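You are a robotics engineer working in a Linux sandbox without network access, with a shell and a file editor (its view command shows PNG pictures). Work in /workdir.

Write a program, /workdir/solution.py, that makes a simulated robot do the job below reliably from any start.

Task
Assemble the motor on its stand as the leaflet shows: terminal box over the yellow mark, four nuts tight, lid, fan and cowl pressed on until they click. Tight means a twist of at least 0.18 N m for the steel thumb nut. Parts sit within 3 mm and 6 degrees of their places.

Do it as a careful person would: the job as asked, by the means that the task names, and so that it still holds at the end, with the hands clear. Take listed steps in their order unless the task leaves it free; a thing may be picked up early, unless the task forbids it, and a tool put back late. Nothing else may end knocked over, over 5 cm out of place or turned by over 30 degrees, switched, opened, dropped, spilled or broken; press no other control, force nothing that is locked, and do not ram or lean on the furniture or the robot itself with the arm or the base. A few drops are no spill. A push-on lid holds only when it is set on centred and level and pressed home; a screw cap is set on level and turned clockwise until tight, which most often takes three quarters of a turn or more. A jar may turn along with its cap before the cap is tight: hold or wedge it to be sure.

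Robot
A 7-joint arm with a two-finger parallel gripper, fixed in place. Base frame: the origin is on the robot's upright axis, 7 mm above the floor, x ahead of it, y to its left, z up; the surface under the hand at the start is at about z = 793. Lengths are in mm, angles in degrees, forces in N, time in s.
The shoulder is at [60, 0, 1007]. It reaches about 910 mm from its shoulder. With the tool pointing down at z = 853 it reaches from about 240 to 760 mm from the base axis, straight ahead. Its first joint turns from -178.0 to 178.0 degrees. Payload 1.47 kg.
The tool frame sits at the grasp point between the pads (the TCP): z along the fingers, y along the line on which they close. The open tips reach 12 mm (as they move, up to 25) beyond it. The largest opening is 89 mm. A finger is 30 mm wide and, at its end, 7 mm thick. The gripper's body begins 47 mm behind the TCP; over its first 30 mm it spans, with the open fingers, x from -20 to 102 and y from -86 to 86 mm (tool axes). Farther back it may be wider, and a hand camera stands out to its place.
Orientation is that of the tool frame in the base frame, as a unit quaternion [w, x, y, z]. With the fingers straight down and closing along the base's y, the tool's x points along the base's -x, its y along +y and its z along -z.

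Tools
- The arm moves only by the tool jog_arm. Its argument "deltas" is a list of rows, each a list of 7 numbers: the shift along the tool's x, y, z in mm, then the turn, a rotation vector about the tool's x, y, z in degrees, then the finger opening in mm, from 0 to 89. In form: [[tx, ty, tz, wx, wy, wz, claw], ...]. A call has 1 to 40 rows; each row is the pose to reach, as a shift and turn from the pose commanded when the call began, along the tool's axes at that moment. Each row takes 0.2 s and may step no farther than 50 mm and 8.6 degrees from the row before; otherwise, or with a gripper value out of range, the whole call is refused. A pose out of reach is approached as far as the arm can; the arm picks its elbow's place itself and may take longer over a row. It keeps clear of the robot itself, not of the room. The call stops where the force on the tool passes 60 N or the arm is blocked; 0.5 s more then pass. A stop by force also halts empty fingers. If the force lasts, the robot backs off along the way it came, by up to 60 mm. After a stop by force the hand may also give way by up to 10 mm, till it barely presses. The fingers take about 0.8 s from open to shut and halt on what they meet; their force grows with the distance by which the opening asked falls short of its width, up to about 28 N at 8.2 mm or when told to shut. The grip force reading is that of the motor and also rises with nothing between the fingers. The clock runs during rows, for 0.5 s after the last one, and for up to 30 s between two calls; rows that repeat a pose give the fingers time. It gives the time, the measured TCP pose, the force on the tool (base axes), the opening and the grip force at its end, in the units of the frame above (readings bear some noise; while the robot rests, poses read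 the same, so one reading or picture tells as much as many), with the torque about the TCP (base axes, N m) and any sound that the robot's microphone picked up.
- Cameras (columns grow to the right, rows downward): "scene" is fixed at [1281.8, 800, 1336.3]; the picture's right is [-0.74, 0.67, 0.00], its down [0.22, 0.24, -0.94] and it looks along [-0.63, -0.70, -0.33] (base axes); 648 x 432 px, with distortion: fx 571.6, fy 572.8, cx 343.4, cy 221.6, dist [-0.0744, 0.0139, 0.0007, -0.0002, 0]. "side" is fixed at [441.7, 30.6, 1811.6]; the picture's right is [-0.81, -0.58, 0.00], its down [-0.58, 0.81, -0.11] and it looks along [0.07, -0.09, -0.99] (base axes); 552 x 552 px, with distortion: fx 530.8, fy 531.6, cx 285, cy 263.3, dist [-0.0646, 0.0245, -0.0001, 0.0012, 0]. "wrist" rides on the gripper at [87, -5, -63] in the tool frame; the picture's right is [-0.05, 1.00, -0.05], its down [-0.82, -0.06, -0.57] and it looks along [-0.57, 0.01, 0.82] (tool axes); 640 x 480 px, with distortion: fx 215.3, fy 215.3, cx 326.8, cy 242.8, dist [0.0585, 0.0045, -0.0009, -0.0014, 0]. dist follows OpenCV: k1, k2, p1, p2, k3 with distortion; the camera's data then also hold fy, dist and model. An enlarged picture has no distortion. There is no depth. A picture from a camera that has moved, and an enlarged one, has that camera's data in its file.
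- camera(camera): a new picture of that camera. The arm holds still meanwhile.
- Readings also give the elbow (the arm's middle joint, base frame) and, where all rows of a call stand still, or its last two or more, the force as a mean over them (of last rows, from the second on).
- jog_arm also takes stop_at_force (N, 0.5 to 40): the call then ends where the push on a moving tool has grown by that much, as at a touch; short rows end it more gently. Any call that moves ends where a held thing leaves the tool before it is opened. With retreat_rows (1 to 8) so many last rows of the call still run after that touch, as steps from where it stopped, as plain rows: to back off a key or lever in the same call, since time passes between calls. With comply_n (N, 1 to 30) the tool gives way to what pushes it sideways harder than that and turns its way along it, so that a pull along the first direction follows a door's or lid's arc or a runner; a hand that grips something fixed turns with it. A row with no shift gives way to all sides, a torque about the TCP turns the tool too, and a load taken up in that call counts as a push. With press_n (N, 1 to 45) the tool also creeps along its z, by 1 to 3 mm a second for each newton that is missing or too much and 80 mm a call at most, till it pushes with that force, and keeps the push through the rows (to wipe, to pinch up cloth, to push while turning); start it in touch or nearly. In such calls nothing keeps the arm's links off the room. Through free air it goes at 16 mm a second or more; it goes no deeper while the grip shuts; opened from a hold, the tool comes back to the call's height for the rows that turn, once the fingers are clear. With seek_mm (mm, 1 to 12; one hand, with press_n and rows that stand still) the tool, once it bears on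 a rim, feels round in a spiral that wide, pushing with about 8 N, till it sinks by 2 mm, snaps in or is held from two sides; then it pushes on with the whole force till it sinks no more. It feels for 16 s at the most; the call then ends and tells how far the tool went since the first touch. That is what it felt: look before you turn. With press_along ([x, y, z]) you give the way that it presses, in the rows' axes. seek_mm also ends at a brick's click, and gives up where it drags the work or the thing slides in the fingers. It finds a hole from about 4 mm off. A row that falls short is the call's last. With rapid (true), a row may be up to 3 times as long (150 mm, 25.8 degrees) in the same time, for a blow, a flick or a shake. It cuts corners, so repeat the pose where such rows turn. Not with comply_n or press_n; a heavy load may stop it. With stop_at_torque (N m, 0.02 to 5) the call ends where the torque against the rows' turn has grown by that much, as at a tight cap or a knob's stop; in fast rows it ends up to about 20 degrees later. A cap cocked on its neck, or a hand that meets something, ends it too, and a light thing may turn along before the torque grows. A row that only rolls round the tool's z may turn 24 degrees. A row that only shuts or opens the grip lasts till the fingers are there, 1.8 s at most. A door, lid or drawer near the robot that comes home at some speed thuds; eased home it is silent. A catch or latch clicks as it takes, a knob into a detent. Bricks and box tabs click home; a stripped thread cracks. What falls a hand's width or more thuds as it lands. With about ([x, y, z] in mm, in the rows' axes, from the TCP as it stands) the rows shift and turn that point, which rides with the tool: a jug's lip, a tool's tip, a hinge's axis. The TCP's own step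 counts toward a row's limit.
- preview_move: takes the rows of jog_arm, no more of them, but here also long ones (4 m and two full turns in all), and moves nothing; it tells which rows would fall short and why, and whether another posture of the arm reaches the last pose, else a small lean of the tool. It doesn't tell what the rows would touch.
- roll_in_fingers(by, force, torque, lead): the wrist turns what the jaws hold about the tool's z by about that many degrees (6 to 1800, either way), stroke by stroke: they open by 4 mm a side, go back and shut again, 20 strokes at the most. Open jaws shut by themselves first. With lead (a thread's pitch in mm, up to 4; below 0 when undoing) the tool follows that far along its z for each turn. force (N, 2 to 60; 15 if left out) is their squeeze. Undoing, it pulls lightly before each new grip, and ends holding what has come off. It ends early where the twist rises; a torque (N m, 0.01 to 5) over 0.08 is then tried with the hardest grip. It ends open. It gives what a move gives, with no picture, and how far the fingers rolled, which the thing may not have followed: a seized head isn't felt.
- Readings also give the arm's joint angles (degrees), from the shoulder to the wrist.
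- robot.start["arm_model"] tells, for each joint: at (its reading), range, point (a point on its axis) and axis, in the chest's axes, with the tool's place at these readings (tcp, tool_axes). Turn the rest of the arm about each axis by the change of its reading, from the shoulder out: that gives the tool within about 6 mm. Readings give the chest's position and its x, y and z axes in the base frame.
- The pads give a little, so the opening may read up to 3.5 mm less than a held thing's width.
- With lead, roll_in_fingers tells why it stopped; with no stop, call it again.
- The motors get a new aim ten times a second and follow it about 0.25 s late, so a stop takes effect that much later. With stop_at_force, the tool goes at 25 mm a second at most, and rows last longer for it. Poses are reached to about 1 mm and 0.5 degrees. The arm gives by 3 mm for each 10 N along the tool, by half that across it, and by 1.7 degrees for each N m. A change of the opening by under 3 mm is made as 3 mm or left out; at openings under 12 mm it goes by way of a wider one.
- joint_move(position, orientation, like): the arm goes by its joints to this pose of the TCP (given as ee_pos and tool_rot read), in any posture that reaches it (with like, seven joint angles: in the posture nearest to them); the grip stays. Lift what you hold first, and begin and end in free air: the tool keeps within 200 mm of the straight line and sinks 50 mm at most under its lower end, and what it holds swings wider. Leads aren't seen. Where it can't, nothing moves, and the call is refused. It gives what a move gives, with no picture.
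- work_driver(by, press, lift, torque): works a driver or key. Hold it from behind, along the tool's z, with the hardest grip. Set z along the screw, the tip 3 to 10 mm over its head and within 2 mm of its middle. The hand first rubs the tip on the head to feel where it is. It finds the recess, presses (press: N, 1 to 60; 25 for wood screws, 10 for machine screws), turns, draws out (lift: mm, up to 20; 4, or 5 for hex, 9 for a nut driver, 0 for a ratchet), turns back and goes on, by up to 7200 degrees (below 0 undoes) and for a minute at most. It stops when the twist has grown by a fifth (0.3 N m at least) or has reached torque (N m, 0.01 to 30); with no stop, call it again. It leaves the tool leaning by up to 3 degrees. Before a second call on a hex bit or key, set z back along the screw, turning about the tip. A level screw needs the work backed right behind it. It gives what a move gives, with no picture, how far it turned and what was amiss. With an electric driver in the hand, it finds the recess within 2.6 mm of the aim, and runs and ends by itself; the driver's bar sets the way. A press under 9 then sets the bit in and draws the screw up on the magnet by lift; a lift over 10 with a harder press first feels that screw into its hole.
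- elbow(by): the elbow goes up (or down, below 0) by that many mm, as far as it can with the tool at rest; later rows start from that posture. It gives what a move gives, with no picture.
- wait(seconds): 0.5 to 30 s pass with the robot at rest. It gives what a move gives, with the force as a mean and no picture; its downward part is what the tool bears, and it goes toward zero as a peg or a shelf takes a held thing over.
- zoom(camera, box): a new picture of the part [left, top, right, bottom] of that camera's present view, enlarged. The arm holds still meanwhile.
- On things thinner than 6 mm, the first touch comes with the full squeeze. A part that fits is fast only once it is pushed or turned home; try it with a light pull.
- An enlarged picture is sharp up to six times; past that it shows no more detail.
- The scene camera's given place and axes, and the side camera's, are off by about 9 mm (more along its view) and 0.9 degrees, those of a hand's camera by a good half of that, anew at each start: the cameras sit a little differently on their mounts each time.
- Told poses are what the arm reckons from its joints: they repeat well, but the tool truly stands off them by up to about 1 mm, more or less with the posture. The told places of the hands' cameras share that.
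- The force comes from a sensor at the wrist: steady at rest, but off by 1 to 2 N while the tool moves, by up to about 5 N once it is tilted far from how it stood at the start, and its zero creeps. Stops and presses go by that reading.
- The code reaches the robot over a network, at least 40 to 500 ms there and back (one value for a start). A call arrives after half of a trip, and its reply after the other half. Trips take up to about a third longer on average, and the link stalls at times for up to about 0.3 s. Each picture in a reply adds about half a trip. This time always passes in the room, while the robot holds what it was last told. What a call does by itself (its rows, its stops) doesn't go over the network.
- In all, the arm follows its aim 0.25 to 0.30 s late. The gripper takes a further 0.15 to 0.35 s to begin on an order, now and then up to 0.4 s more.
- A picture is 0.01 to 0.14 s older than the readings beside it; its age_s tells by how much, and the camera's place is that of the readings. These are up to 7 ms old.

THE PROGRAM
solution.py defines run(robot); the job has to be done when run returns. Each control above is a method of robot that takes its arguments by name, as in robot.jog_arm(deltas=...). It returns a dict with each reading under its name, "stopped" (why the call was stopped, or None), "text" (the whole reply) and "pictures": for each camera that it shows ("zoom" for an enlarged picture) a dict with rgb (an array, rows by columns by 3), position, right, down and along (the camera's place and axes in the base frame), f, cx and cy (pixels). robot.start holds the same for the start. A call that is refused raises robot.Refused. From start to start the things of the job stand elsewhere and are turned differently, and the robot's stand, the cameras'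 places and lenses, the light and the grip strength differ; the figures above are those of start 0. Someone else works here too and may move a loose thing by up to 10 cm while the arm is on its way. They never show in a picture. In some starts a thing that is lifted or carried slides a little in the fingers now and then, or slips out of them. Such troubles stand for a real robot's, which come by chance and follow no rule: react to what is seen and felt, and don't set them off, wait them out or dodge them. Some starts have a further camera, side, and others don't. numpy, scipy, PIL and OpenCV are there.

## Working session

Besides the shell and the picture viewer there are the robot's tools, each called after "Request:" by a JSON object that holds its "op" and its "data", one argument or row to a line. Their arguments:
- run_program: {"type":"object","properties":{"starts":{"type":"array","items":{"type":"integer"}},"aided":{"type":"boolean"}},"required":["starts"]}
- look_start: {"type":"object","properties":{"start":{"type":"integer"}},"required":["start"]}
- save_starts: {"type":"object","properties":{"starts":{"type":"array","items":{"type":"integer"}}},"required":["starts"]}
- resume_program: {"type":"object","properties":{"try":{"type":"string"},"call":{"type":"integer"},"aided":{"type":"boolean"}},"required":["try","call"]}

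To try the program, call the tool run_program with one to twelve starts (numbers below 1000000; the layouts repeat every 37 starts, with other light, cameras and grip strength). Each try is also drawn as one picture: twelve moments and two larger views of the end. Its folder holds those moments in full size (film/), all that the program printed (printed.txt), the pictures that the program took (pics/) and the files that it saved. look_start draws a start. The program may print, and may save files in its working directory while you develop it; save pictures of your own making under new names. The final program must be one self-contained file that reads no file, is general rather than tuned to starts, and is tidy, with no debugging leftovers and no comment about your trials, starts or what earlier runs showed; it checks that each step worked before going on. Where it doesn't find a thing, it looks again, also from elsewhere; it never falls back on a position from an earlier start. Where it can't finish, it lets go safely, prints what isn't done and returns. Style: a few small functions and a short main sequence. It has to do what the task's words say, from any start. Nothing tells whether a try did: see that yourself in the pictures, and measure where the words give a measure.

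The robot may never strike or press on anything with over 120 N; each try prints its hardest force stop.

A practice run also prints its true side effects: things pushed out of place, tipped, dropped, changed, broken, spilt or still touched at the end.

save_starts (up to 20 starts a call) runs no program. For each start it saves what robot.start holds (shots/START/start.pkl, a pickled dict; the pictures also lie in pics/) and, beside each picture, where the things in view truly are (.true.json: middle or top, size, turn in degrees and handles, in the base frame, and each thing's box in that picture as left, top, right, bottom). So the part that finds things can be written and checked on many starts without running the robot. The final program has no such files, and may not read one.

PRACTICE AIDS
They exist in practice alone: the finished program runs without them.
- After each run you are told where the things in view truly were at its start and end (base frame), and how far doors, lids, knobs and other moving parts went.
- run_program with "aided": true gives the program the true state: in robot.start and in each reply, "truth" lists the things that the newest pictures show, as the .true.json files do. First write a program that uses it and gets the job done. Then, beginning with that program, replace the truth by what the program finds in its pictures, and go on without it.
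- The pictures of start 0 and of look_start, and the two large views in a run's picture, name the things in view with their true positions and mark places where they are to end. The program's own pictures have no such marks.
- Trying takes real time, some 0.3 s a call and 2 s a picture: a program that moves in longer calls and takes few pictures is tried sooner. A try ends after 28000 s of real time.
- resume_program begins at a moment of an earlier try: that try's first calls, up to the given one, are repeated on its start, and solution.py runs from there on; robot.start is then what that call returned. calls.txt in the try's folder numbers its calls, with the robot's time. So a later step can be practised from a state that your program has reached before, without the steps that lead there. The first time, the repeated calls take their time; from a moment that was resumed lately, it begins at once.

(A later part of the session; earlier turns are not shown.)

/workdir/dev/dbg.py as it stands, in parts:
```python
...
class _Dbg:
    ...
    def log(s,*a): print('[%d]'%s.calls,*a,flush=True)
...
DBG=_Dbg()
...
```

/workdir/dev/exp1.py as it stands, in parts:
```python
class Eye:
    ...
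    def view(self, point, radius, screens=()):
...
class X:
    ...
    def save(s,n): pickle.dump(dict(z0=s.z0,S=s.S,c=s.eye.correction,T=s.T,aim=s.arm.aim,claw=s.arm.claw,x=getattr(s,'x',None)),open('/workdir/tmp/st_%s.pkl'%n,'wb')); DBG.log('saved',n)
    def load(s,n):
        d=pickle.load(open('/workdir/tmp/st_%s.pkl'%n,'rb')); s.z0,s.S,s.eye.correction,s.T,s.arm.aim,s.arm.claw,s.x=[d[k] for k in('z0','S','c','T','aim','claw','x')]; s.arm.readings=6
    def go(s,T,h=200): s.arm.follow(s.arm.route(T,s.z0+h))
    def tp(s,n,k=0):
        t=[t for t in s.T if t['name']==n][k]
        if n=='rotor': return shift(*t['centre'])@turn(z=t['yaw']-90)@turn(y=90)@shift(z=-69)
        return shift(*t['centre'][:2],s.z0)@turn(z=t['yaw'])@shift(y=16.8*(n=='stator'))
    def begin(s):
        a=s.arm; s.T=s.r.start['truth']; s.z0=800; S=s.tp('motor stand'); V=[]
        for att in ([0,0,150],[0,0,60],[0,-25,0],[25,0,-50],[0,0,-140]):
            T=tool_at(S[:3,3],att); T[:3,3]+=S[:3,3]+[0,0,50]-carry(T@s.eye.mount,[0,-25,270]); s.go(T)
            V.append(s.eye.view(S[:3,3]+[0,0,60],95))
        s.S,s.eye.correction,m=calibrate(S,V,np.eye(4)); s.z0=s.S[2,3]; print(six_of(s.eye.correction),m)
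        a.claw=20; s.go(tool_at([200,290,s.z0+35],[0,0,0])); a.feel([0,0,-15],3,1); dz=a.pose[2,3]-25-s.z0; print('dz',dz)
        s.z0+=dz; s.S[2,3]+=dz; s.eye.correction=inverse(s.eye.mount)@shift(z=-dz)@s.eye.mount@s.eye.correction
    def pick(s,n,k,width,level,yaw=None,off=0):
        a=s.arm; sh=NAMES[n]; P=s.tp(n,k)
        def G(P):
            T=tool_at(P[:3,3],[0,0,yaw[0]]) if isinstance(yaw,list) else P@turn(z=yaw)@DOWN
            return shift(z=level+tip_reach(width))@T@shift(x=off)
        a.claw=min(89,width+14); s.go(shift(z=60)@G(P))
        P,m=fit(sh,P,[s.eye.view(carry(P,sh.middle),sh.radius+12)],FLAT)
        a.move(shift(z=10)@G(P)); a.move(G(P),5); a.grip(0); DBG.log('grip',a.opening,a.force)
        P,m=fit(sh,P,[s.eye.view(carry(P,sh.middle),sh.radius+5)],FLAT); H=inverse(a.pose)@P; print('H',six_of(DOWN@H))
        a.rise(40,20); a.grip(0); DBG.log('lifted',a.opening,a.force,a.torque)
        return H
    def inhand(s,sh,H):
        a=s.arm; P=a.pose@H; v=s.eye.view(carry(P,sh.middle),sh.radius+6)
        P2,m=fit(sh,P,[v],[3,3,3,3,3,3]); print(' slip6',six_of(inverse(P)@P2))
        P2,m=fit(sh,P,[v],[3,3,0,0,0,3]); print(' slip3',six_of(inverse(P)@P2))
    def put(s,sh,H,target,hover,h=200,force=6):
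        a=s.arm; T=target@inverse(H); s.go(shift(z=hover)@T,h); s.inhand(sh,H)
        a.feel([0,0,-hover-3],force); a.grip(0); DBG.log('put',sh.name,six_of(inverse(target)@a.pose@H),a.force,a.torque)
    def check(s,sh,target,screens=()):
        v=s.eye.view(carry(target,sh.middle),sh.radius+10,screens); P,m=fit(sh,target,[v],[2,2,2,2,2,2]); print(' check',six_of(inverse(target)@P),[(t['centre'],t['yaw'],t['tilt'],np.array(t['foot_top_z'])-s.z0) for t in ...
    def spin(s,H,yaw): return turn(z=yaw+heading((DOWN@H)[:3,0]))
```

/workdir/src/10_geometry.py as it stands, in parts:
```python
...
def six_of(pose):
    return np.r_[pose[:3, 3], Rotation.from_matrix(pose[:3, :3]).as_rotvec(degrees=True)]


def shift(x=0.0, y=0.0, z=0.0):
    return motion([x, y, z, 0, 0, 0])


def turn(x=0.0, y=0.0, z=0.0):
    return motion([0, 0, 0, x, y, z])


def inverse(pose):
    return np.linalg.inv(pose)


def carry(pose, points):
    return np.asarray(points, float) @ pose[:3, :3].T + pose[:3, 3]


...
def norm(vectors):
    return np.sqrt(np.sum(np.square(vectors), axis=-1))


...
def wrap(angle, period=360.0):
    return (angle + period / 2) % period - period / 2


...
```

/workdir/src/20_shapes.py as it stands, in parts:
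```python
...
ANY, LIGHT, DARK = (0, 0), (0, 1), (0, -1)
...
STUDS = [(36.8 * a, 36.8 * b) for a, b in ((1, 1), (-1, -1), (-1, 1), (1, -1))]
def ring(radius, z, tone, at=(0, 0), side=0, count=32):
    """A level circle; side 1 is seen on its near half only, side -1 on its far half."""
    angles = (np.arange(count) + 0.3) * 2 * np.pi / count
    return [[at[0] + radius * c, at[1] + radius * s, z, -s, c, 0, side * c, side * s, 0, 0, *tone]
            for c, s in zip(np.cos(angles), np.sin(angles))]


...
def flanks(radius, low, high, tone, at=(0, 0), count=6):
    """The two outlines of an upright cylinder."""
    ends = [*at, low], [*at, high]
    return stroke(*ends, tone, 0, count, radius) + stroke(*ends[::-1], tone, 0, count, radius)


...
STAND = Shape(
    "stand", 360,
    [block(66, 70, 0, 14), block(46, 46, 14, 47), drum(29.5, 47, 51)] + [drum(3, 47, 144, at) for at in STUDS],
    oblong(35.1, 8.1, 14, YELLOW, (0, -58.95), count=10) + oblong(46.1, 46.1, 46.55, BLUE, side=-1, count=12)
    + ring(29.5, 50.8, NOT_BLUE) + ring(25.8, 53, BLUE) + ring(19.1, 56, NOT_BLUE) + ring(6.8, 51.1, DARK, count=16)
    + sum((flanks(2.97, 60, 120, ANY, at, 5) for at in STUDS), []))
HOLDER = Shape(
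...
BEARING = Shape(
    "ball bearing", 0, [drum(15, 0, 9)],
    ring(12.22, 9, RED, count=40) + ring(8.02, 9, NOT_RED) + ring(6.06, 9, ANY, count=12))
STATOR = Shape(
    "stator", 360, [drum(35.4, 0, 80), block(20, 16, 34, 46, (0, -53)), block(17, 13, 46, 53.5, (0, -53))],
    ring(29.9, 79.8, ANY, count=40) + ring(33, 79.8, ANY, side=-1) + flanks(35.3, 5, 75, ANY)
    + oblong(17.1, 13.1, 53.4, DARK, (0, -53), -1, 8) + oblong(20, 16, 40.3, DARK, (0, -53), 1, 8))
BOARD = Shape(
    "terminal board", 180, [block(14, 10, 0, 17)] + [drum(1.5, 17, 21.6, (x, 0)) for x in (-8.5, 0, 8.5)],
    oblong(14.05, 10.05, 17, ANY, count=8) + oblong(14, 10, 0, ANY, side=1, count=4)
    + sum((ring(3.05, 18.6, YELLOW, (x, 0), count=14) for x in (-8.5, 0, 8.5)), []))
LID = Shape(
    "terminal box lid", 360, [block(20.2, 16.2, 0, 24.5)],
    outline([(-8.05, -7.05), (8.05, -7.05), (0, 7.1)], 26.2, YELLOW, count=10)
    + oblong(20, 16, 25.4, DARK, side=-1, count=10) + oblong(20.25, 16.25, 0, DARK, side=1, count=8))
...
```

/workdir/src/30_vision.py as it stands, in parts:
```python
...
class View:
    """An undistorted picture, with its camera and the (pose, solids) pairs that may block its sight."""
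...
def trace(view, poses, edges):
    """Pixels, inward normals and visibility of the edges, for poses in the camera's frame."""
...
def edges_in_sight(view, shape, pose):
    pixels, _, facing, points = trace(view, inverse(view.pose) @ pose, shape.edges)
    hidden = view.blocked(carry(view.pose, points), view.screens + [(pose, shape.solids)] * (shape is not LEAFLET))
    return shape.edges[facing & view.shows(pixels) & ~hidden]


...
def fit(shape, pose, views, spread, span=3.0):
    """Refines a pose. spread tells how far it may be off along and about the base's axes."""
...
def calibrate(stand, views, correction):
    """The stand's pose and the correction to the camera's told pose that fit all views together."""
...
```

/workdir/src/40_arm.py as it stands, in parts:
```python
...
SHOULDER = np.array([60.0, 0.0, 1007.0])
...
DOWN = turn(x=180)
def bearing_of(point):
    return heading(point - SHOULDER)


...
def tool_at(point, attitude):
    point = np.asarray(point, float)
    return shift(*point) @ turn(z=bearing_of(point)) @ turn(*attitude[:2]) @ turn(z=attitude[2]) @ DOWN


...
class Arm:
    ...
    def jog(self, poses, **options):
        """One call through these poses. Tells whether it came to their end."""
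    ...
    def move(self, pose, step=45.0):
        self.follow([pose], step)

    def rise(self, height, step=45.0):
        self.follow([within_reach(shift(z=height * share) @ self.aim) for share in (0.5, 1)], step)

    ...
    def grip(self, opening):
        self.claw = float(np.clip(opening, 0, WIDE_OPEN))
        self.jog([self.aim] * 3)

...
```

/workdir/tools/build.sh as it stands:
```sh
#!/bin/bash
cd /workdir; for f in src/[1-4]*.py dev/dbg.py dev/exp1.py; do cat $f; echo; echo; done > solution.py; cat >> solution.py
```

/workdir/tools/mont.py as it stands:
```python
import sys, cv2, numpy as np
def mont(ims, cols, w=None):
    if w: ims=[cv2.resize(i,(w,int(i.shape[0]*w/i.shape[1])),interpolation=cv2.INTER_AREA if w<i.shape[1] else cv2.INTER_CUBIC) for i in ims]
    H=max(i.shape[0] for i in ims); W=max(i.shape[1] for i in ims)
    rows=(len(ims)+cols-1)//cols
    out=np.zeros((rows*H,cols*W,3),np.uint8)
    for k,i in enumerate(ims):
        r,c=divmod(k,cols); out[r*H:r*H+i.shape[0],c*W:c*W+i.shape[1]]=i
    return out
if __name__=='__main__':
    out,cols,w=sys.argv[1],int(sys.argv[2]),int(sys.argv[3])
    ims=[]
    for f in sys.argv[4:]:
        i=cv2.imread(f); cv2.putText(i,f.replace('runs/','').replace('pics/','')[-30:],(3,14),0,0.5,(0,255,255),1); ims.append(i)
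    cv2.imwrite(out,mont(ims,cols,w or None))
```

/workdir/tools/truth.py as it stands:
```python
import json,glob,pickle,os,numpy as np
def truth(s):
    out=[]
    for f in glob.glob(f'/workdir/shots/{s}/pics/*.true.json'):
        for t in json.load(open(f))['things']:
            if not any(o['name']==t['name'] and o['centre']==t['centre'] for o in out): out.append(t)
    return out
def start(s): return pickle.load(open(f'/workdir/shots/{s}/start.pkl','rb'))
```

```bash
cd /workdir && ls runs/008_start26 runs/008_start26/fit runs/008_start26/pics | head -120; cat runs/008_start26/printed.txt | cut -c1-220
```

```text
runs/008_start26:
calls.txt
film
film.png
fit
pics
printed.txt
solution.py
trace.txt

runs/008_start26/fit:
001_0_c11.jpg
001_1_c11.jpg
002_0_c15.jpg
003_0_c19.jpg
004_0_c23.jpg
005_0_c23.jpg
006_0_c28.jpg
007_0_c30.jpg
008_0_c34.jpg
009_0_c38.jpg
010_0_c38.jpg
011_0_c43.jpg
012_0_c46.jpg
013_0_c47.jpg
014_0_c50.jpg
015_0_c54.jpg
016_0_c59.jpg
017_0_c59.jpg
018_0_c64.jpg
019_0_c66.jpg
020_0_c70.jpg
021_0_c74.jpg
022_0_c74.jpg
023_0_c85.jpg
024_0_c85.jpg
025_0_c89.jpg
026_0_c90.jpg

runs/008_start26/pics:
000_scene.json
000_scene.png
000_side.json
000_side.png
000_wrist.json
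000_wrist.png
001_wrist.json
001_wrist.png
003_zoom.json
003_zoom.png
006_zoom.json
006_zoom.png
008_zoom.json
008_zoom.png
011_zoom.json
011_zoom.png
013_zoom.json
013_zoom.png
019_zoom.json
019_zoom.png
023_zoom.json
023_zoom.png
029_zoom.json
029_zoom.png
035_zoom.json
035_zoom.png
038_zoom.json
038_zoom.png
042_zoom.json
042_zoom.png
048_zoom.json
048_zoom.png
054_zoom.json
054_zoom.png
058_zoom.json
058_zoom.png
059_zoom.json
059_zoom.png
063_zoom.json
063_zoom.png
068_zoom.json
068_zoom.png
074_zoom.json
074_zoom.png
080_zoom.json
080_zoom.png
082_zoom.json
082_zoom.png
087_zoom.json
087_zoom.png
092_zoom.json
092_zoom.png
105_zoom.json
105_zoom.png
109_zoom.json
109_zoom.png
110_zoom.json
110_zoom.png
[11] fit001 stand [295.98 490.61 794.36] yaw -91.4 tilt 0.0 match 0.71
[-0.74 -5.82  1.43 -0.63  0.25 -1.1 ] 0.7055351138114929
dz 0.7427363901042554
[13] saved a
[15] fit002 ball bearing [165.05 368.16 795.1 ] yaw -6.0 tilt 0.0 match 0.97
[18] grip 29.6 [-0.32  0.01  0.55]
[19] fit003 ball bearing [164.98 369.14 795.1 ] yaw -6.0 tilt 0.0 match 0.98
H [   1.1     0.08  -27.1    -0.13   -0.14 -110.2 ]
[21] lifted 29.6 [-0.19  0.2  -0.35] [-0.02 -0.04  0.01]
[23] fit004 ball bearing [295.62 490.51 856.61] yaw -111.6 tilt 0.2 match 0.98
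 slip6 [ 0.81 -1.38 -1.89  0.01  0.1   0.  ]
[23] fit005 ball bearing [297.79 490.52 858.5 ] yaw -111.6 tilt 0.1 match 0.97
 slip3 [ 0.01  0.63  0.    0.    0.   -0.02]
[25] put ball bearing [-0.39  1.    2.5   0.02  0.2   0.12] [1.76 1.32 0.34] [-0.01 -0.03  0.01]
[28] fit006 ball bearing [295.55 490.68 844.61] yaw -91.4 tilt 0.1 match 0.98
 check [-0.05 -0.43 -1.49  0.13 -0.05  0.  ] [([295.0, 491.0, 850.0], -110.0, 0, array([50.9, 59.9]))]
[28] saved b
[30] fit007 stator [-16.89 550.92 795.1 ] yaw -0.2 tilt 0.0 match 0.14
[33] grip 0.0 [-0.8   0.07  7.17]
[34] fit008 stator [-17.43 553.12 795.1 ] yaw -0.2 tilt 0.0 match 0.22
H [ -1.95   0.63 -74.88  -0.77   0.76 -90.08]
[36] lifted 0.0 [-0.37  0.19  0.2 ] [ 0.   -0.06  0.  ]
[38] fit009 stator [298.22 489.71 853.97] yaw -91.5 tilt 0.2 match 0.44
 slip6 [ 0.08  2.36  0.87  0.24 -0.12 -0.  ]
[38] fit010 stator [297.12 489.86 853.1 ] yaw -91.5 tilt 0.1 match 0.38
 slip3 [-0.04  1.26  0.   -0.   -0.    0.  ]
[40] put stator [ 0.56 -0.21 -3.6  -0.06  0.01 -0.08] [-0.39  0.07  0.06] [ 0.01 -0.07  0.  ]
[43] fit011 stator [294.59 490.27 841.67] yaw -91.8 tilt 1.3 match 0.34
 check [ 0.38 -1.39 -0.43 -1.3  -0.26 -0.38] []
[46] fit012 stator [296.55 491.6  841.03] yaw -91.0 tilt 0.9 match 0.31
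 check [-1.    0.55 -1.07  0.79  0.43  0.38] []
[47] fit013 stator [295.94 490.85 842.1 ] yaw -90.0 tilt 0.0 match 0.25
[47] saved c
[50] fit014 terminal board [ 87.34 379.43 795.1 ] yaw 108.4 tilt 0.0 match 0.87
[53] grip 28.0 [-0.39 -0.22  0.2 ]
[54] fit015 terminal board [ 87.79 380.02 795.1 ] yaw 109.1 tilt 0.0 match 0.74
H [ -2.     0.29 -31.61  -0.21  -0.15  90.53]
[56] lifted 28.0 [-0.23 -0.01 -0.04] [ 0.03 -0.04  0.01]
[59] fit016 terminal board [246.68 490.11 899.75] yaw -90.0 tilt 1.3 match 0.75
 slip6 [ 0.61  3.51 -3.67  1.09 -0.41  0.2 ]
[59] fit017 terminal board [241.76 490.15 903.41] yaw -90.0 tilt 0.4 match 0.69
 slip3 [ 0.56 -1.39  0.01 -0.    0.    0.13]
[61] put terminal board [ 0.51  0.01 -2.49  0.23  0.15 -0.04] [-0.48  0.44  0.2 ] [-0.04 -0.08  0.01]
[64] fit018 terminal board [242.52 491.69 889.49] yaw -89.1 tilt 1.7 match 0.37
 check [-0.84 -0.42  1.39  1.65 -0.31  0.96] []
[64] saved d
[66] fit019 terminal box lid [425.01 355.02 795.1 ] yaw -158.2 tilt 0.0 match 0.75
[69] grip 40.0 [-0.48  0.08  0.37]
[70] fit020 terminal box lid [424.28 356.19 795.1 ] yaw -156.9 tilt 0.0 match 0.65
H [ -2.47   0.04 -36.3   -0.     0.    91.3 ]
[72] lifted 40.0 [-0.13  0.04 -0.03] [ 0.   -0.02  0.01]
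[74] fit021 terminal box lid [244.62 490.23 914.05] yaw -89.8 tilt 0.1 match 0.93
 slip6 [ 1.15  1.81 -2.63  0.37 -0.11  0.26]
[74] fit022 terminal box lid [241.01 490.35 916.69] yaw -89.8 tilt 0.3 match 0.78
 slip3 [ 1.02 -1.82 -0.01 -0.   -0.    0.25]
[76] put terminal box lid [-0.15 -0.01 -3.21 -0.23  0.   -0.07] [-0.18 -0.24 -0.06] [ 0.02 -0.05  0.01]
[76] saved e
[77] [-0.25 -0.01 -5.31 -0.23  0.   -0.07] [ 0.   -0.07  0.41] [ 0.01 -0.02  0.01]
[78] [-0.15  0.09 -7.31 -0.23  0.   -0.07] [-0.39 -0.23  0.51] [ 0.05 -0.03  0.01]
[79] [-0.05  0.19 -9.31 -0.23  0.   -0.07] [-0.21  0.26  0.16] [-0.05 -0.02  0.01]
[80] [ -0.55   0.19 -11.41  -0.23   0.    -0.07] [-0.56  0.    0.29] [ 0.03 -0.07  0.01]
[81] [ -0.55   0.29 -13.31  -0.23   0.    -0.07] [-0.39 -0.04  0.06] [ 0.04 -0.06  0.01]
[82] [ -0.25   0.09 -14.61  -0.23   0.    -0.07] [-0.2  -0.12 -0.19] [0.03 0.   0.01]
[83] [ -0.35   0.29 -16.81  -0.23   0.    -0.07] [-0.25  0.04 -0.12] [ 0.01 -0.03  0.01]
[84] [ -0.35  -0.01 -18.51  -0.23   0.    -0.07] [-0.25  0.28  0.03] [-0.08 -0.05  0.01]
[85] fit023 terminal box lid [245.28 490.71 867.93] yaw -90.4 tilt 0.4 match 0.85
 slip6 [ 0.48  2.36 -1.65  0.48 -0.3  -0.32]
[85] fit024 terminal box lid [242.89 490.98 869.59] yaw -89.9 tilt 0.2 match 0.63
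 slip3 [ 0.22 -0.04 -0.   -0.   -0.    0.2 ]
[89] fit025 terminal box lid [242.24 489.97 887.12] yaw -90.0 tilt 0.9 match 0.33
 check [ 0.88 -0.69 -0.98 -0.32  0.9   0.05] []
[90] fit026 stator [296.03 489.51 841.94] yaw -89.9 tilt 1.6 match 0.38
 check [ 1.34  0.09 -0.16 -0.53 -1.49  0.08] []
[90] saved f
```

View /workdir/tmp/m.png

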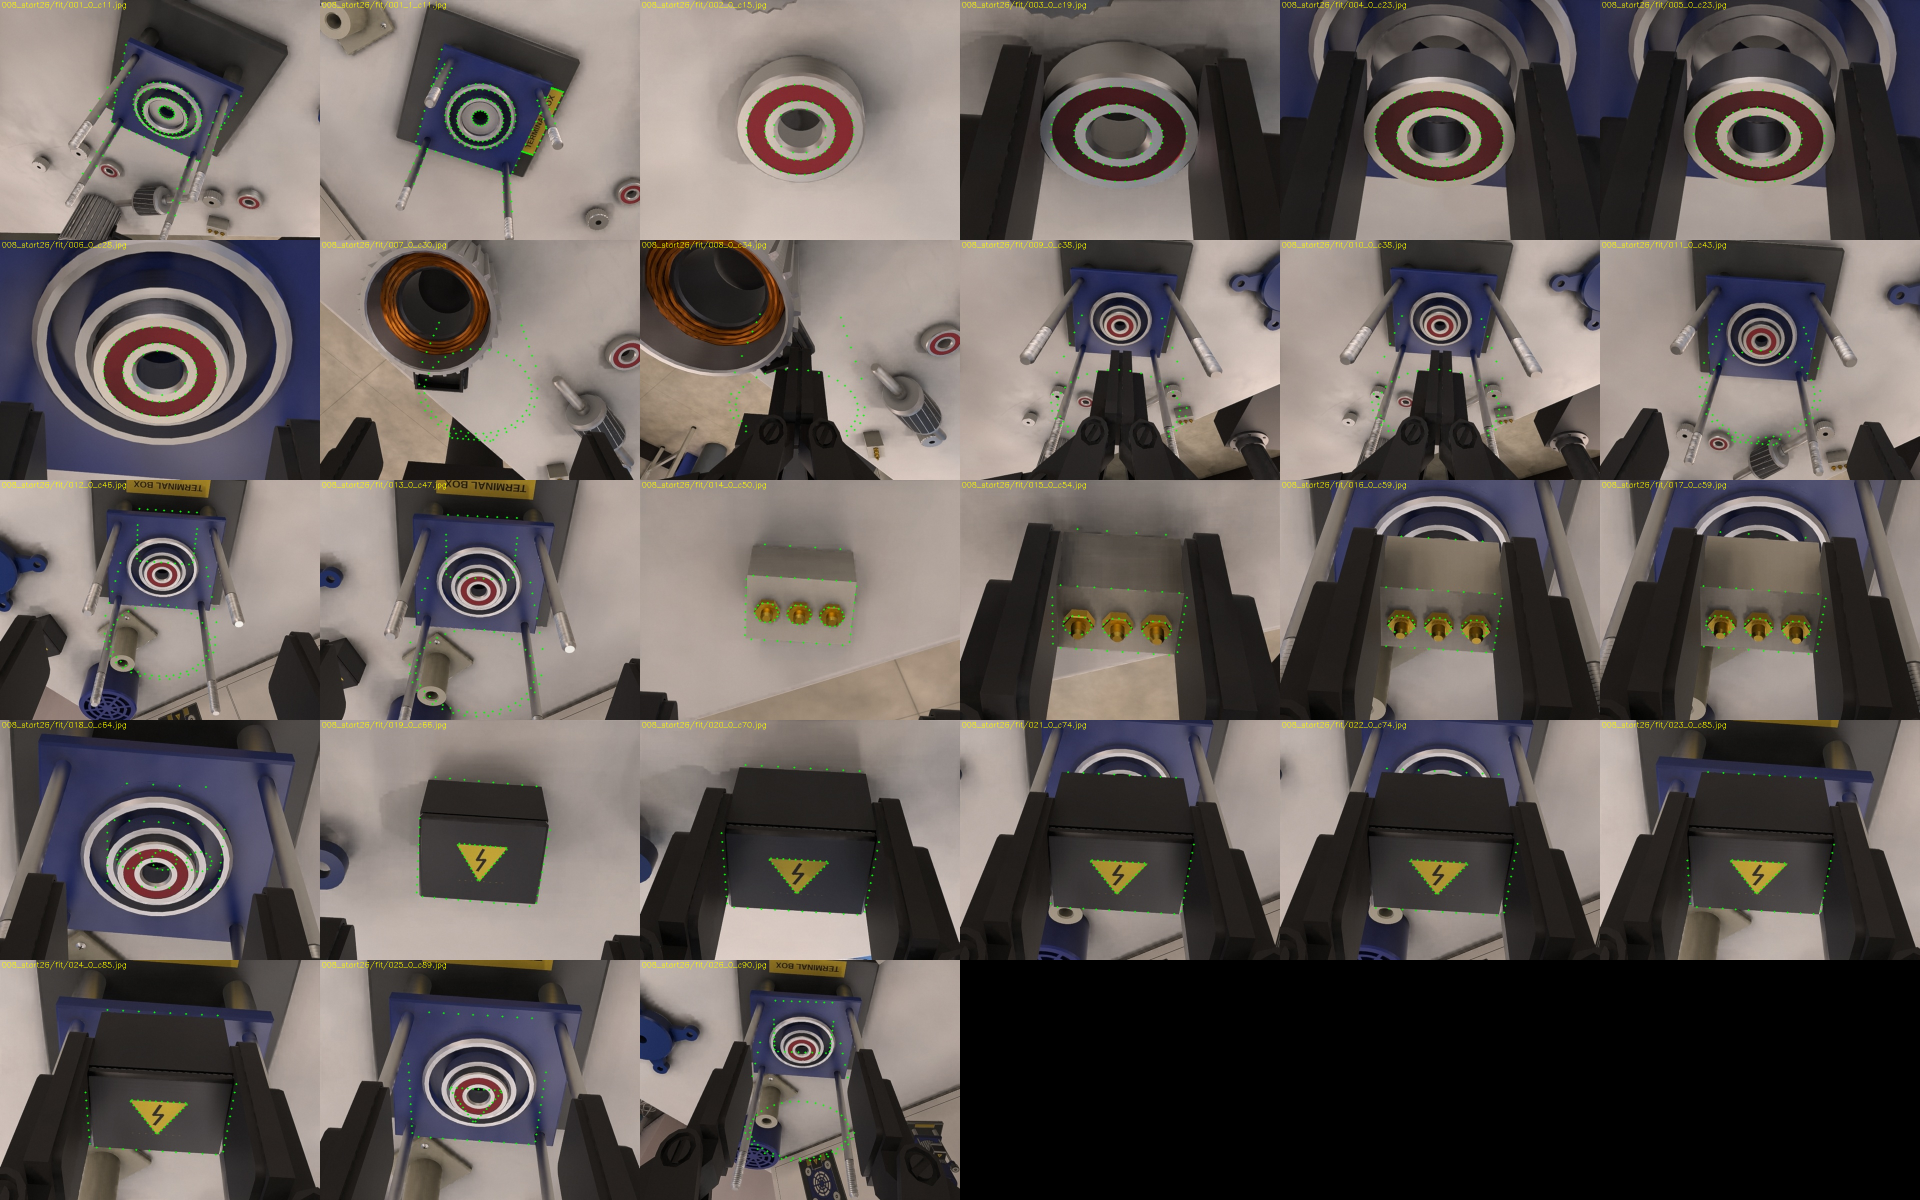

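View /workdir/start0/pics/000_scene.png

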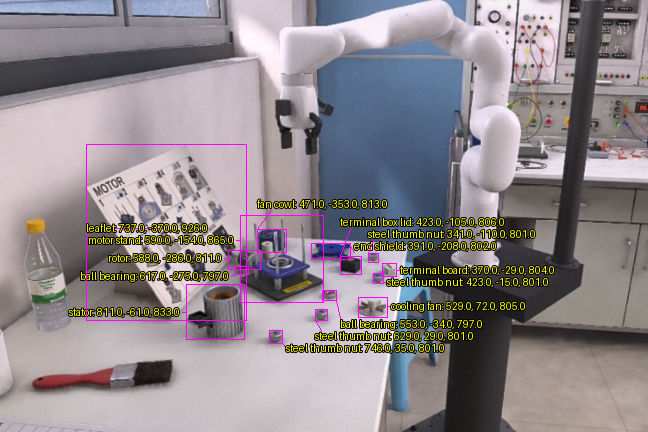

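```bash
cd /workdir && cat runs/008_start26/pics/003_zoom.json; echo; cat > tools/lib.py <<'EOF'
import glob,json,sys,os
_src=''
for f in sorted(glob.glob('/workdir/src/*.py'))+['/workdir/dev/dbg.py']:
    exec(compile(open(f).read(),f,'exec'),globals())
sys.path.insert(0,'/workdir/tools')
from truth import truth,start
from mont import mont
def loadpic(p):
    d=json.load(open(p[:-4]+'.json')); d=dict(d); d['rgb']=cv2.imread(p)[...,::-1].copy(); return d
DBG.out='/workdir/tmp'
EOF
cat > tmp/c1.py <<'EOF'
exec(open('/workdir/tools/lib.py').read())
P=[loadpic('/workdir/runs/008_start26/pics/%03d_zoom.png'%k) for k in (3,6,8,11,13)]
V=[View(p,np.eye(4),[]) for p in P]
S=shift(296,490,800)@turn(z=-92); c=np.eye(4)
for k in range(4):
    t=time.time(); S,c,m=calibrate(S,V,c); print(six_of(c),m,time.time()-t)
ims=[]
for v in V:
    im=v.picture['rgb'][...,::-1].copy(); e=edges_in_sight(v,STAND,S)
    for u in trace(v,inverse(v.pose)@S,e)[0]: cv2.circle(im,(int(u.real*16),int(u.imag*16)),16,(0,255,0),-1,cv2.LINE_AA,4)
    ims.append(im)
cv2.imwrite('/workdir/tmp/m.png',mont(ims,3))
EOF
python3 tmp/c1.py
```

```text
{"position": [207.6, 436.1, 1101.0], "right": [-0.5985, 0.8004, -0.0338], "down": [0.6991, 0.5424, 0.466], "along": [0.3913, 0.2552, -0.8842], "f": 653.1, "cx": 320.5, "cy": 294.3, "age_s": 0.039}
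[0] fit001 stand [295.98 490.62 794.29] yaw -91.4 tilt 0.0 match 0.70
[-0.76 -5.88  1.5  -0.64  0.26 -1.11] 0.7039647102355957 0.22766733169555664
[0] fit002 stand [295.98 490.6  794.36] yaw -91.1 tilt 0.0 match 0.70
[-1.28 -5.91  1.49 -0.65  0.38 -1.33] 0.7049979567527771 0.22261595726013184
[0] fit003 stand [295.98 490.6  794.39] yaw -91.1 tilt 0.0 match 0.70
[-1.39 -5.94  1.46 -0.66  0.41 -1.38] 0.6958617568016052 0.2205517292022705
[0] fit004 stand [295.98 490.59 794.37] yaw -91.1 tilt 0.0 match 0.70
[-1.32 -5.98  1.48 -0.66  0.39 -1.36] 0.6991865634918213 0.23313117027282715
```

View /workdir/tmp/m.png

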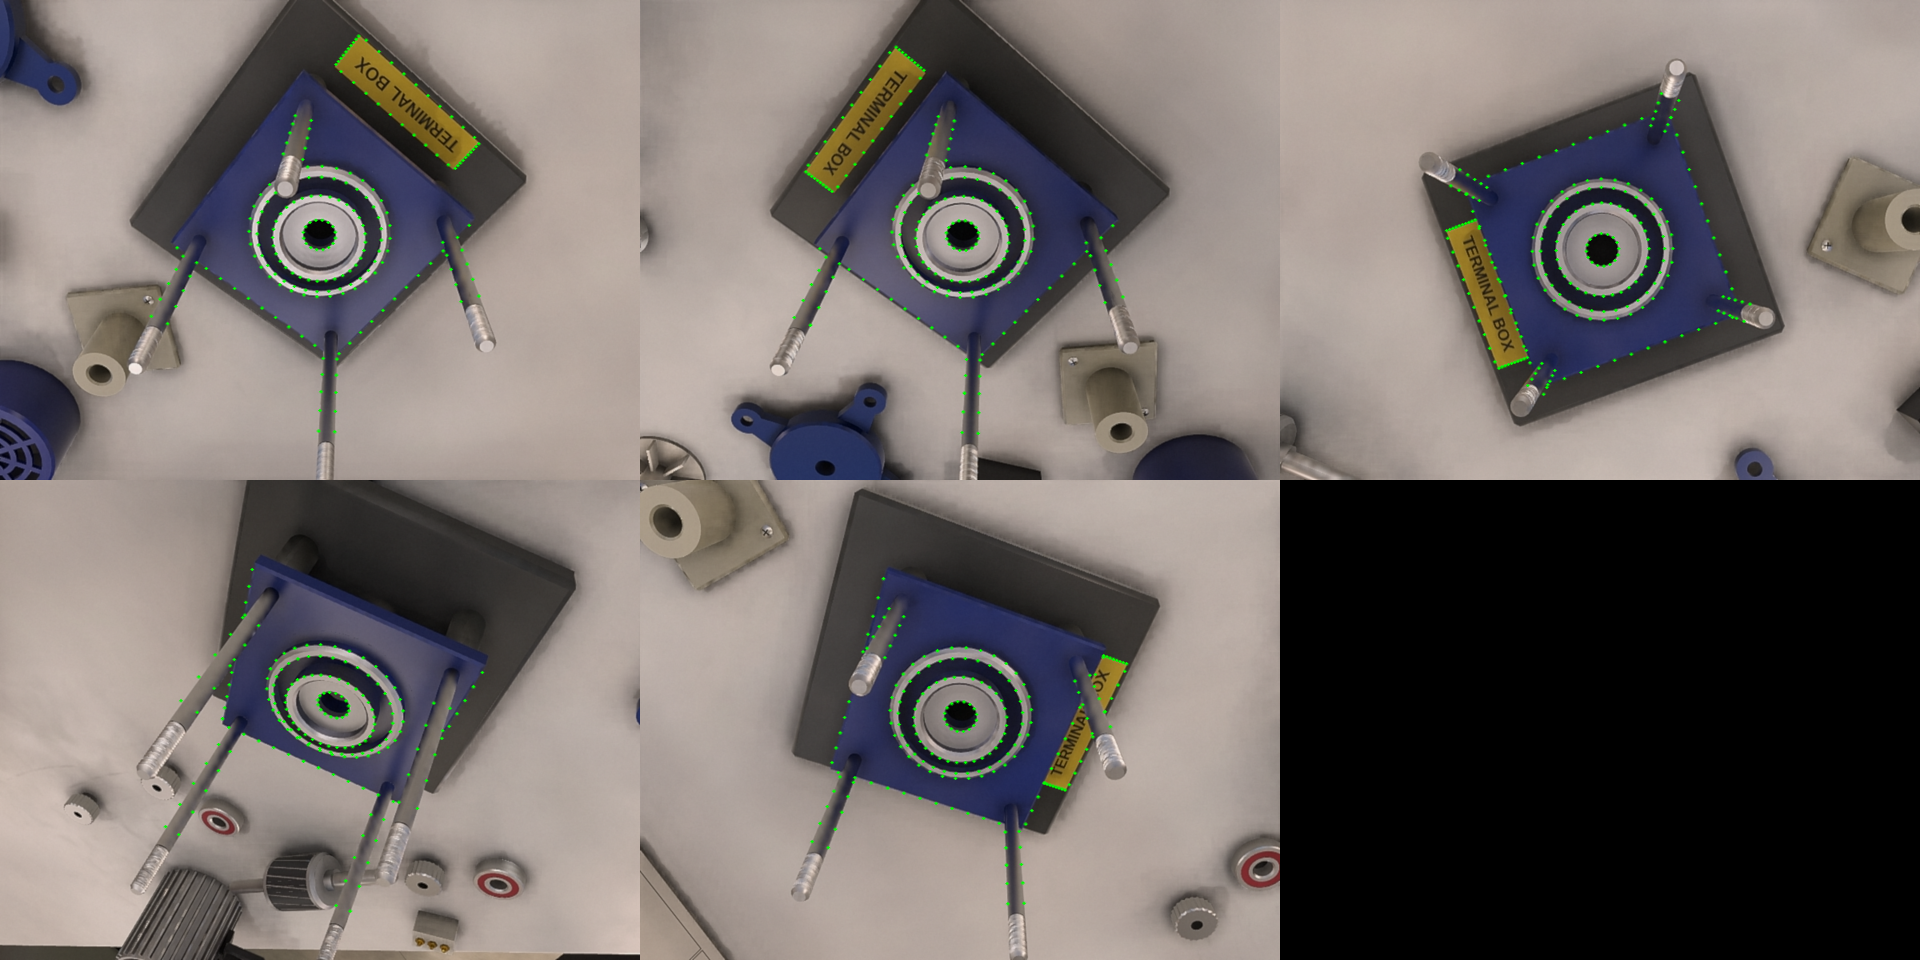

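```bash
cd /workdir && cat tools/meas.py tools/m_stand2.py; python3 -c "
import pickle; print(pickle.load(open('tools/q2.pkl','rb')))"
```

```text
import numpy as np, cv2, json, pickle, sys
from scipy.spatial.transform import Rotation as Rot
from scipy.optimize import least_squares
from mont import mont
np.set_printoptions(precision=2, suppress=True, linewidth=160)
def rz(a): return Rot.from_euler('z',a,degrees=True).as_matrix()
def load(run,n):
    import glob
    f=glob.glob(f'/workdir/runs/{run}*/pics/{n:03d}_*.json')[0]
    p={k:(np.array(v) if isinstance(v,list) else v) for k,v in json.load(open(f)).items()}; p['rgb']=cv2.imread(f[:-4]+'png')[...,::-1].copy(); return p
class V:
    def __init__(s,p,cam):
        s.p=p; s.cam=cam; s.A0=Rot.from_matrix(np.stack([p['right'],p['down'],p['along']],1)).as_matrix(); s.im=cv2.GaussianBlur(p['rgb'].astype(np.float32),(0,0),0.8); s.fix(np.zeros(6))
    def fix(s,c): s.A=s.A0@Rot.from_rotvec(np.radians(c[3:])).as_matrix(); s.o=s.p['position']+s.A0@c[:3]; return s
    def proj(s,P):
        p=s.p; d=(P-s.o)@s.A; x=d[...,0]/d[...,2]; y=d[...,1]/d[...,2]
        k=p.get('dist',np.zeros(5)); r=x*x+y*y; q=1+k[0]*r+k[1]*r*r
        return np.stack([(x*q+2*k[2]*x*y+k[3]*(r+2*x*x))*p['f']+p['cx'],(y*q+k[2]*(r+2*y*y)+2*k[3]*x*y)*p.get('fy',p['f'])+p['cy']],-1)
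    def ray(s,u): return s.A@np.array([(u[0]-s.p['cx'])/s.p['f'],(u[1]-s.p['cy'])/s.p['f'],1])
    def at(s,u,z): d=s.ray(u); return s.o+d*(z-s.o[2])/d[2]
    def samp(s,u): u=u.astype(np.float32); return cv2.remap(s.im,u[...,0],u[...,1],cv2.INTER_LINEAR,borderMode=cv2.BORDER_REPLICATE)
    def ortho(s,c,R,half,res):
        g=np.arange(-half,half,res); x,y=np.meshgrid(g,-g); u=s.proj(c+x[...,None]*R[:,0]+y[...,None]*R[:,1]).astype(np.float32)
        return cv2.remap(s.p['rgb'][...,::-1].copy(),u[...,0],u[...,1],cv2.INTER_CUBIC)
def tri(*obs):
    M=np.zeros((3,3)); b=np.zeros(3)
    for v,u in obs:
        d=v.ray(u); d/=np.linalg.norm(d); Q=np.eye(3)-np.outer(d,d); M+=Q; b+=Q@v.o
    return np.linalg.solve(M,b)
def circ(r,z,c=(0,0),side=0,eye=None,n=48,span=70):
    if side: a0=np.arctan2(eye[1]-c[1],eye[0]-c[0])+(np.pi if side<0 else 0); a=a0+np.radians(np.linspace(-span,span,n//2))
    else: a=np.arange(n)*2*np.pi/n+0.01
    return np.stack([c[0]+r*np.cos(a),c[1]+r*np.sin(a),z+0*a,-np.sin(a),np.cos(a),0*a],1)
def seg(a,b,n=12):
    a=np.array(a,float);b=np.array(b,float); t=np.linspace(.1,.9,n)[:,None]
    return np.hstack([a+(b-a)*t,0*t+(b-a)/np.linalg.norm(b-a)])
def poly(P,z,n=12): return np.vstack([seg([*P[i-1],z],[*P[i],z],n) for i in range(len(P))])
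def rect(x0,x1,y0,y1,z,n=12): return poly([(x0,y0),(x1,y0),(x1,y1),(x0,y1)],z,n)
def sil(r,z0,z1,eye,c=(0,0),n=10):
    d=eye[:2]-c; a0=np.arctan2(d[1],d[0]); b=np.arccos(min(1,r/np.linalg.norm(d)))
    return np.vstack([seg([c[0]+r*np.cos(a),c[1]+r*np.sin(a),z0],[c[0]+r*np.cos(a),c[1]+r*np.sin(a),z1],n) for a in(a0-b,a0+b)])
class D(dict):
    __getattr__=dict.__getitem__
def frame(q): return np.array([q.x,q.y,q.z]), rz(q.yaw)@Rot.from_euler('yx',[q.get('pitch',0),q.get('roll',0)],degrees=True).as_matrix()
def pts(model,q,v):
    if v.cam+'0' in q: v.fix(np.array([q[v.cam+str(i)] for i in range(6)]))
    c,R=frame(q); E=model(q,(v.o-c)@R); P=c+E[:,:3]@R.T
    return P,E[:,3:]@R.T
def fit(model,q,free,views,ranges=(3,2,1,.6,.4,.4),prior=3):
    q=D(q); x0=np.array([q[k] for k in free],float)
    for rg in ranges:
        obs=[]
        for v in views:
            P,T=pts(model,q,v); u=v.proj(P); t=v.proj(P+0.1*T)-u; n=np.stack([-t[:,1],t[:,0]],1); n/=np.linalg.norm(n,axis=1)[:,None]+1e-9
            sc=v.p['f']/((P-v.o)@v.A[:,2]); k=np.linspace(-1,1,41); U=u[:,None]+n[:,None]*(k[None]*rg*sc[:,None])[...,None]
            g=np.linalg.norm(v.samp(U+.7*n[:,None])-v.samp(U-.7*n[:,None]),axis=2); i=(g*(1-.5*k*k)).argmax(1); ar=np.arange(len(i))
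            for _ in range(5): i=np.clip(i,1,39); i=i+np.stack([g[ar,i-1],g[ar,i]+1e-3,g[ar,i+1]]).argmax(0)-1
            H,W=v.im.shape[:2]
            ok=(i>0)&(i<40)&(g[ar,i]>3)&(u[:,0]>3)&(u[:,0]<W-3)&(u[:,1]>3)&(u[:,1]<H-3)
            obs.append((U[ar,i],n*(ok/sc*np.minimum(1,np.sqrt(g[ar,i]/15)))[:,None]))
        def res(x):
            q.update(zip(free,x))
            return np.concatenate([((v.proj(pts(model,q,v)[0])-u)*n).sum(1) for v,(u,n) in zip(views,obs)]+[(x-x0)/prior*0.03])
        r=least_squares(res,[q[k] for k in free],loss='cauchy',f_scale=rg/4,max_nfev=15); res(r.x)
    f=r.fun[np.abs(r.fun)>1e-9]; print('n',len(f),'med',np.median(np.abs(f)).round(3),{k:round(float(q[k]),2) for k in free})
    return q
def draw(model,q,views,out='/workdir/tmp/m.png',cols=3,w=None):
    ims=[]
    for v in views:
        im=v.p['rgb'][...,::-1].copy()
        for u in v.proj(pts(model,q,v)[0]):
            if np.abs(u).max()<3000: cv2.circle(im,tuple((u*16).astype(int)),12,(0,255,0),-1,cv2.LINE_AA,4)
        ims.append(im)
    if out: cv2.imwrite(out,mont(ims,cols,w))
    return ims
from meas import *
S=pickle.load(open('/workdir/runs/005_start26/shots.pkl','rb'))
W=[V(load('004',n),'w') for n in (4,6,9,11,14,15)]+[V(s['pic'],'w') for s in S if s['tag']=='stand' and s['cam']=='wrist']
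SC=[V(load('004',16),'s')]
q=D(pickle.load(open('q.pkl','rb'))); q.update(z1=50,z2=56,z4=49,r0=26,r4=29,r2=18.5,r3=16,bz=12,bx=66,by1=62,r5=28,r6=15.2,z6=55)
def m1(q,e): return np.vstack([circ(q.rh,q.zh),rect(-q.px,q.px,-q.px,q.px,q.pz)]+[sil(q.sr,55,120,e,(a*q.sx,b*q.sx)) for a in(-1,1) for b in (-1,1)]+[rect(-q.lx,q.lx,q.ly0,q.ly1,q.lz if e[1]<0 else 1e4),circ(q.r2,q.z2),circ(q.r3,q.z2),circ(q.r0,q.z1),circ(q.r4,q.z4)]+[circ(q.st,q.sz,(a*q.sx,b*q.sx),n=12) for a in(-1,1) for b in (-1,1)])
cam=['w%d'%i for i in range(6)]
q=fit(m1,q,['r2','r3','z2','r0','z1','sz','st','r4','z4'],W,(1.5,1,1,.6))
q=fit(m1,q,['r2','r3','z2','r0','z1','sz','st','r4','z4','x','y','yaw','zh','rh','px','pz','sx','sr','lx','ly0','ly1','lz']+cam,W,(1,.6,.6))
for i in range(6): q['s%d'%i]=0
v=SC[0]; c,R=frame(q)
P=c+np.array([[37,-37,144],[-37,-37,144],[37,37,144],[-37,37,144],[0,0,50.5],[-35,-67,13]])@R.T; U=np.array([(1559,519),(1522,592),(1731,538),(1707,614),(1620,763),(1447,856)])-[1296,480]
r=least_squares(lambda x:np.r_[(v.fix(x).proj(P)-U).ravel(),x/[9,9,9,1,1,1]],np.zeros(6)); print(r.x,r.fun)
for i in range(6): q['s%d'%i]=r.x[i]
q=fit(m1,q,['s%d'%i for i in range(6)],SC,(2,1,.6))
pickle.dump(dict(q),open('q2.pkl','wb'))
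for v in W: fit(m1,q,['x','y','z','yaw'],[v],(1,.6,.4))
m2=lambda q,e: rect(-q.bx,q.bx,q.by0,q.by1,q.bz)
q=fit(m2,dict(q,by0=-76,by1=64),['bx','by0','by1','bz'],W,(5,4,3,2,1))
draw(lambda q,e:np.vstack([m1(q,e),m2(q,e)]),q,[W[5],W[8]]+SC)
{'x': np.float64(295.6681704663201), 'y': np.float64(490.4686730319939), 'z': 795, 'yaw': np.float64(-92.37934862489104), 'r1': 28, 'z1': np.float64(52.44052461875008), 'r2': np.float64(19.120133006942083), 'r3': np.float64(16.448257420481212), 'z2': np.float64(55.456091790599196), 'rh': np.float64(6.793505915330402), 'zh': np.float64(50.576180842038085), 'lx': np.float64(35.12229638051083), 'ly0': np.float64(-67.03364724659296), 'ly1': np.float64(-50.84615714674755), 'lz': np.float64(13.37600617068832), 'px': np.float64(46.16567830681321), 'py': np.float64(46.199114736182096), 'pz': np.float64(46.01006840319665), 'sx': np.float64(36.85448144327619), 'sy': np.float64(36.903011847138494), 'sr': np.float64(2.957036107706198), 'sz': np.float64(143.54370279070477), 'st': np.float64(2.03111233027219), 'r0': np.float64(25.80596739038752), 'bx': 66, 'by0': -70, 'by1': 62, 'bz': 12, 'r4': np.float64(29.5017764179814), 'z4': np.float64(50.2526994764106), 'pz0': 32, 'lr': 6, 'w0': np.float64(0.626619882188222), 'w1': np.float64(-4.4832907142720515), 'w2': np.float64(-0.1523858581763398), 'w3': np.float64(-0.41811241130874616), 'w4': np.float64(-0.08454513850337851), 'w5': np.float64(-0.22462013967467567), 's0': np.float64(-188.1711241634452), 's1': np.float64(507.4721897971145), 's2': np.float64(181.77355659262818), 's3': np.float64(34.77952038854993), 's4': np.float64(14.07586732264624), 's5': np.float64(-3.98888827106015), 'r5': 28, 'r6': 15.2, 'z6': 55}
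```

```bash
cd /workdir && cat > tmp/l1.py <<'EOF'
exec(open('/workdir/tools/lib.py').read())
for s in range(37):
    T=truth(s); st=[t for t in T if t['name']=='motor stand']; lf=[t for t in T if t['name']=='leaflet']
    if st and lf:
        st,lf=st[0],lf[0]; S=shift(*st['centre'][:2])@turn(z=st['yaw']); p=carry(inverse(S),[*lf['centre'][:2],0]); sh=carry(inverse(S),SHOULDER)
        print(s,p[:2],'dyaw',wrap(lf['yaw']-st['yaw']),'shoulder in stand',sh[:2], 'stand yaw vs radial %.0f'%wrap(st['yaw']+90-bearing_of(S[:3,3])))
print(lf,st)
EOF
python3 tmp/l1.py
```

```text
0 [-143.21  218.53] dyaw 35.0 shoulder in stand [ 527.23 -163.23] stand yaw vs radial -73
15 [-11.67 295.68] dyaw 16.0 shoulder in stand [  34.88 -512.27] stand yaw vs radial -4
[] [{'name': 'motor stand', 'centre': [675.0, -118.0, 867.0], 'size': [132.0, 140.0, 144.0], 'yaw': -148.0, 'tilt': 0, 'foot_top_z': [795.0, 939.0], 'box': [255, 221, 351, 339]}]
```

```bash
cd /workdir && python3 - <<'EOF'
import re
p='src/20_shapes.py'; s=open(p).read()
s=s.replace("sum((flanks(2.97, 60, 120, ANY, at, 5) for at in STUDS), []))","sum((flanks(2.97, 60, 124, ANY, at, 5) + ring(2.03, 144.1, ANY, at, count=8) for at in STUDS), []))")
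open(p,'w').write(s)
p='dev/exp1.py'; s=open(p).read()
s=s.replace("""        for att in ([0,0,150],[0,0,60],[0,-25,0],[25,0,-50],[0,0,-140]):
            T=tool_at(S[:3,3],att); T[:3,3]+=S[:3,3]+[0,0,50]-carry(T@s.eye.mount,[0,-25,270]); s.go(T)
            V.append(s.eye.view(S[:3,3]+[0,0,60],95))
""","""        for roll,off in ((0,(-90,0,-260)),(0,(-40,110,-190)),(90,(0,0,-180)),(0,(-40,-110,-190)),(-90,(0,0,-180))):
            s.go(tool_at(S[:3,3],[0,0,roll])@shift(*off))
            V.append(s.eye.view(S[:3,3]+[0,0,80],85))
""")
s=s.replace("""        a.claw=min(89,width+14); s.go(shift(z=60)@G(P))
""","""        a.claw=min(89,width+14); s.go(shift(z=60)@G(P))
        s.r.camera(camera='wrist'); t=min([t for t in DBG.truth if t['name']==n],key=lambda t:norm(np.array(t['centre'])-P[:3,3])); old=[t for t in s.T if t['name']==n][k]
        if norm(np.array(t['centre'])-old['centre'])>3:
            print('moved',old,t); old.update(t); P=s.tp(n,k); s.go(shift(z=60)@G(P))
""")
open(p,'w').write(s)
EOF
tools/build.sh <<'EOF'
def run(robot):
    s=X(robot); a=s.arm; s.begin(); S=s.S; s.save('a')
    H=s.pick('ball bearing',1,30,3,[30])
    s.put(BEARING,H,S@shift(z=51)@s.spin(H,90),12); a.grip(38); a.rise(30); s.check(BEARING,S@shift(z=51)); s.save('b')
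    H=s.pick('stator',0,71,50,90)
    s.put(STATOR,H,S@shift(z=47),12,240,10); a.grip(83); a.rise(50); P=s.check(STATOR,S@shift(z=47))
    s.go(S@shift(0,-53,190)@turn(z=-90)@DOWN); P=s.check(STATOR,S@shift(z=47))
    P,m=fit(STATOR,S@shift(z=47),[s.eye.view(carry(P,[0,-30,60]),60)],[.3,.3,0,0,0,3]); s.x=P; s.save('c')
    H=s.pick('terminal board',0,28,7,-90,3)
    s.put(BOARD,H,P@shift(0,-53,46),14); a.grip(36); a.rise(40); s.check(BOARD,P@shift(0,-53,46)); s.save('d')
    H=s.pick('terminal box lid',0,40.5,12,-90,4)
    s.put(LID,H,P@shift(0,-53,46),28); s.save('e')
    for k in range(8):
        a.jog([shift(z=-2)@a.aim]*4); DBG.log(six_of(inverse(P@shift(0,-53,46))@a.pose@H),a.force,a.torque)
        if a.clicks: break
    s.inhand(LID,H); a.move(a.pose); a.grip(48); a.rise(40); s.check(LID,P@shift(0,-53,46)); s.check(STATOR,P); s.save('f')
EOF
```

```text
(no output)
```

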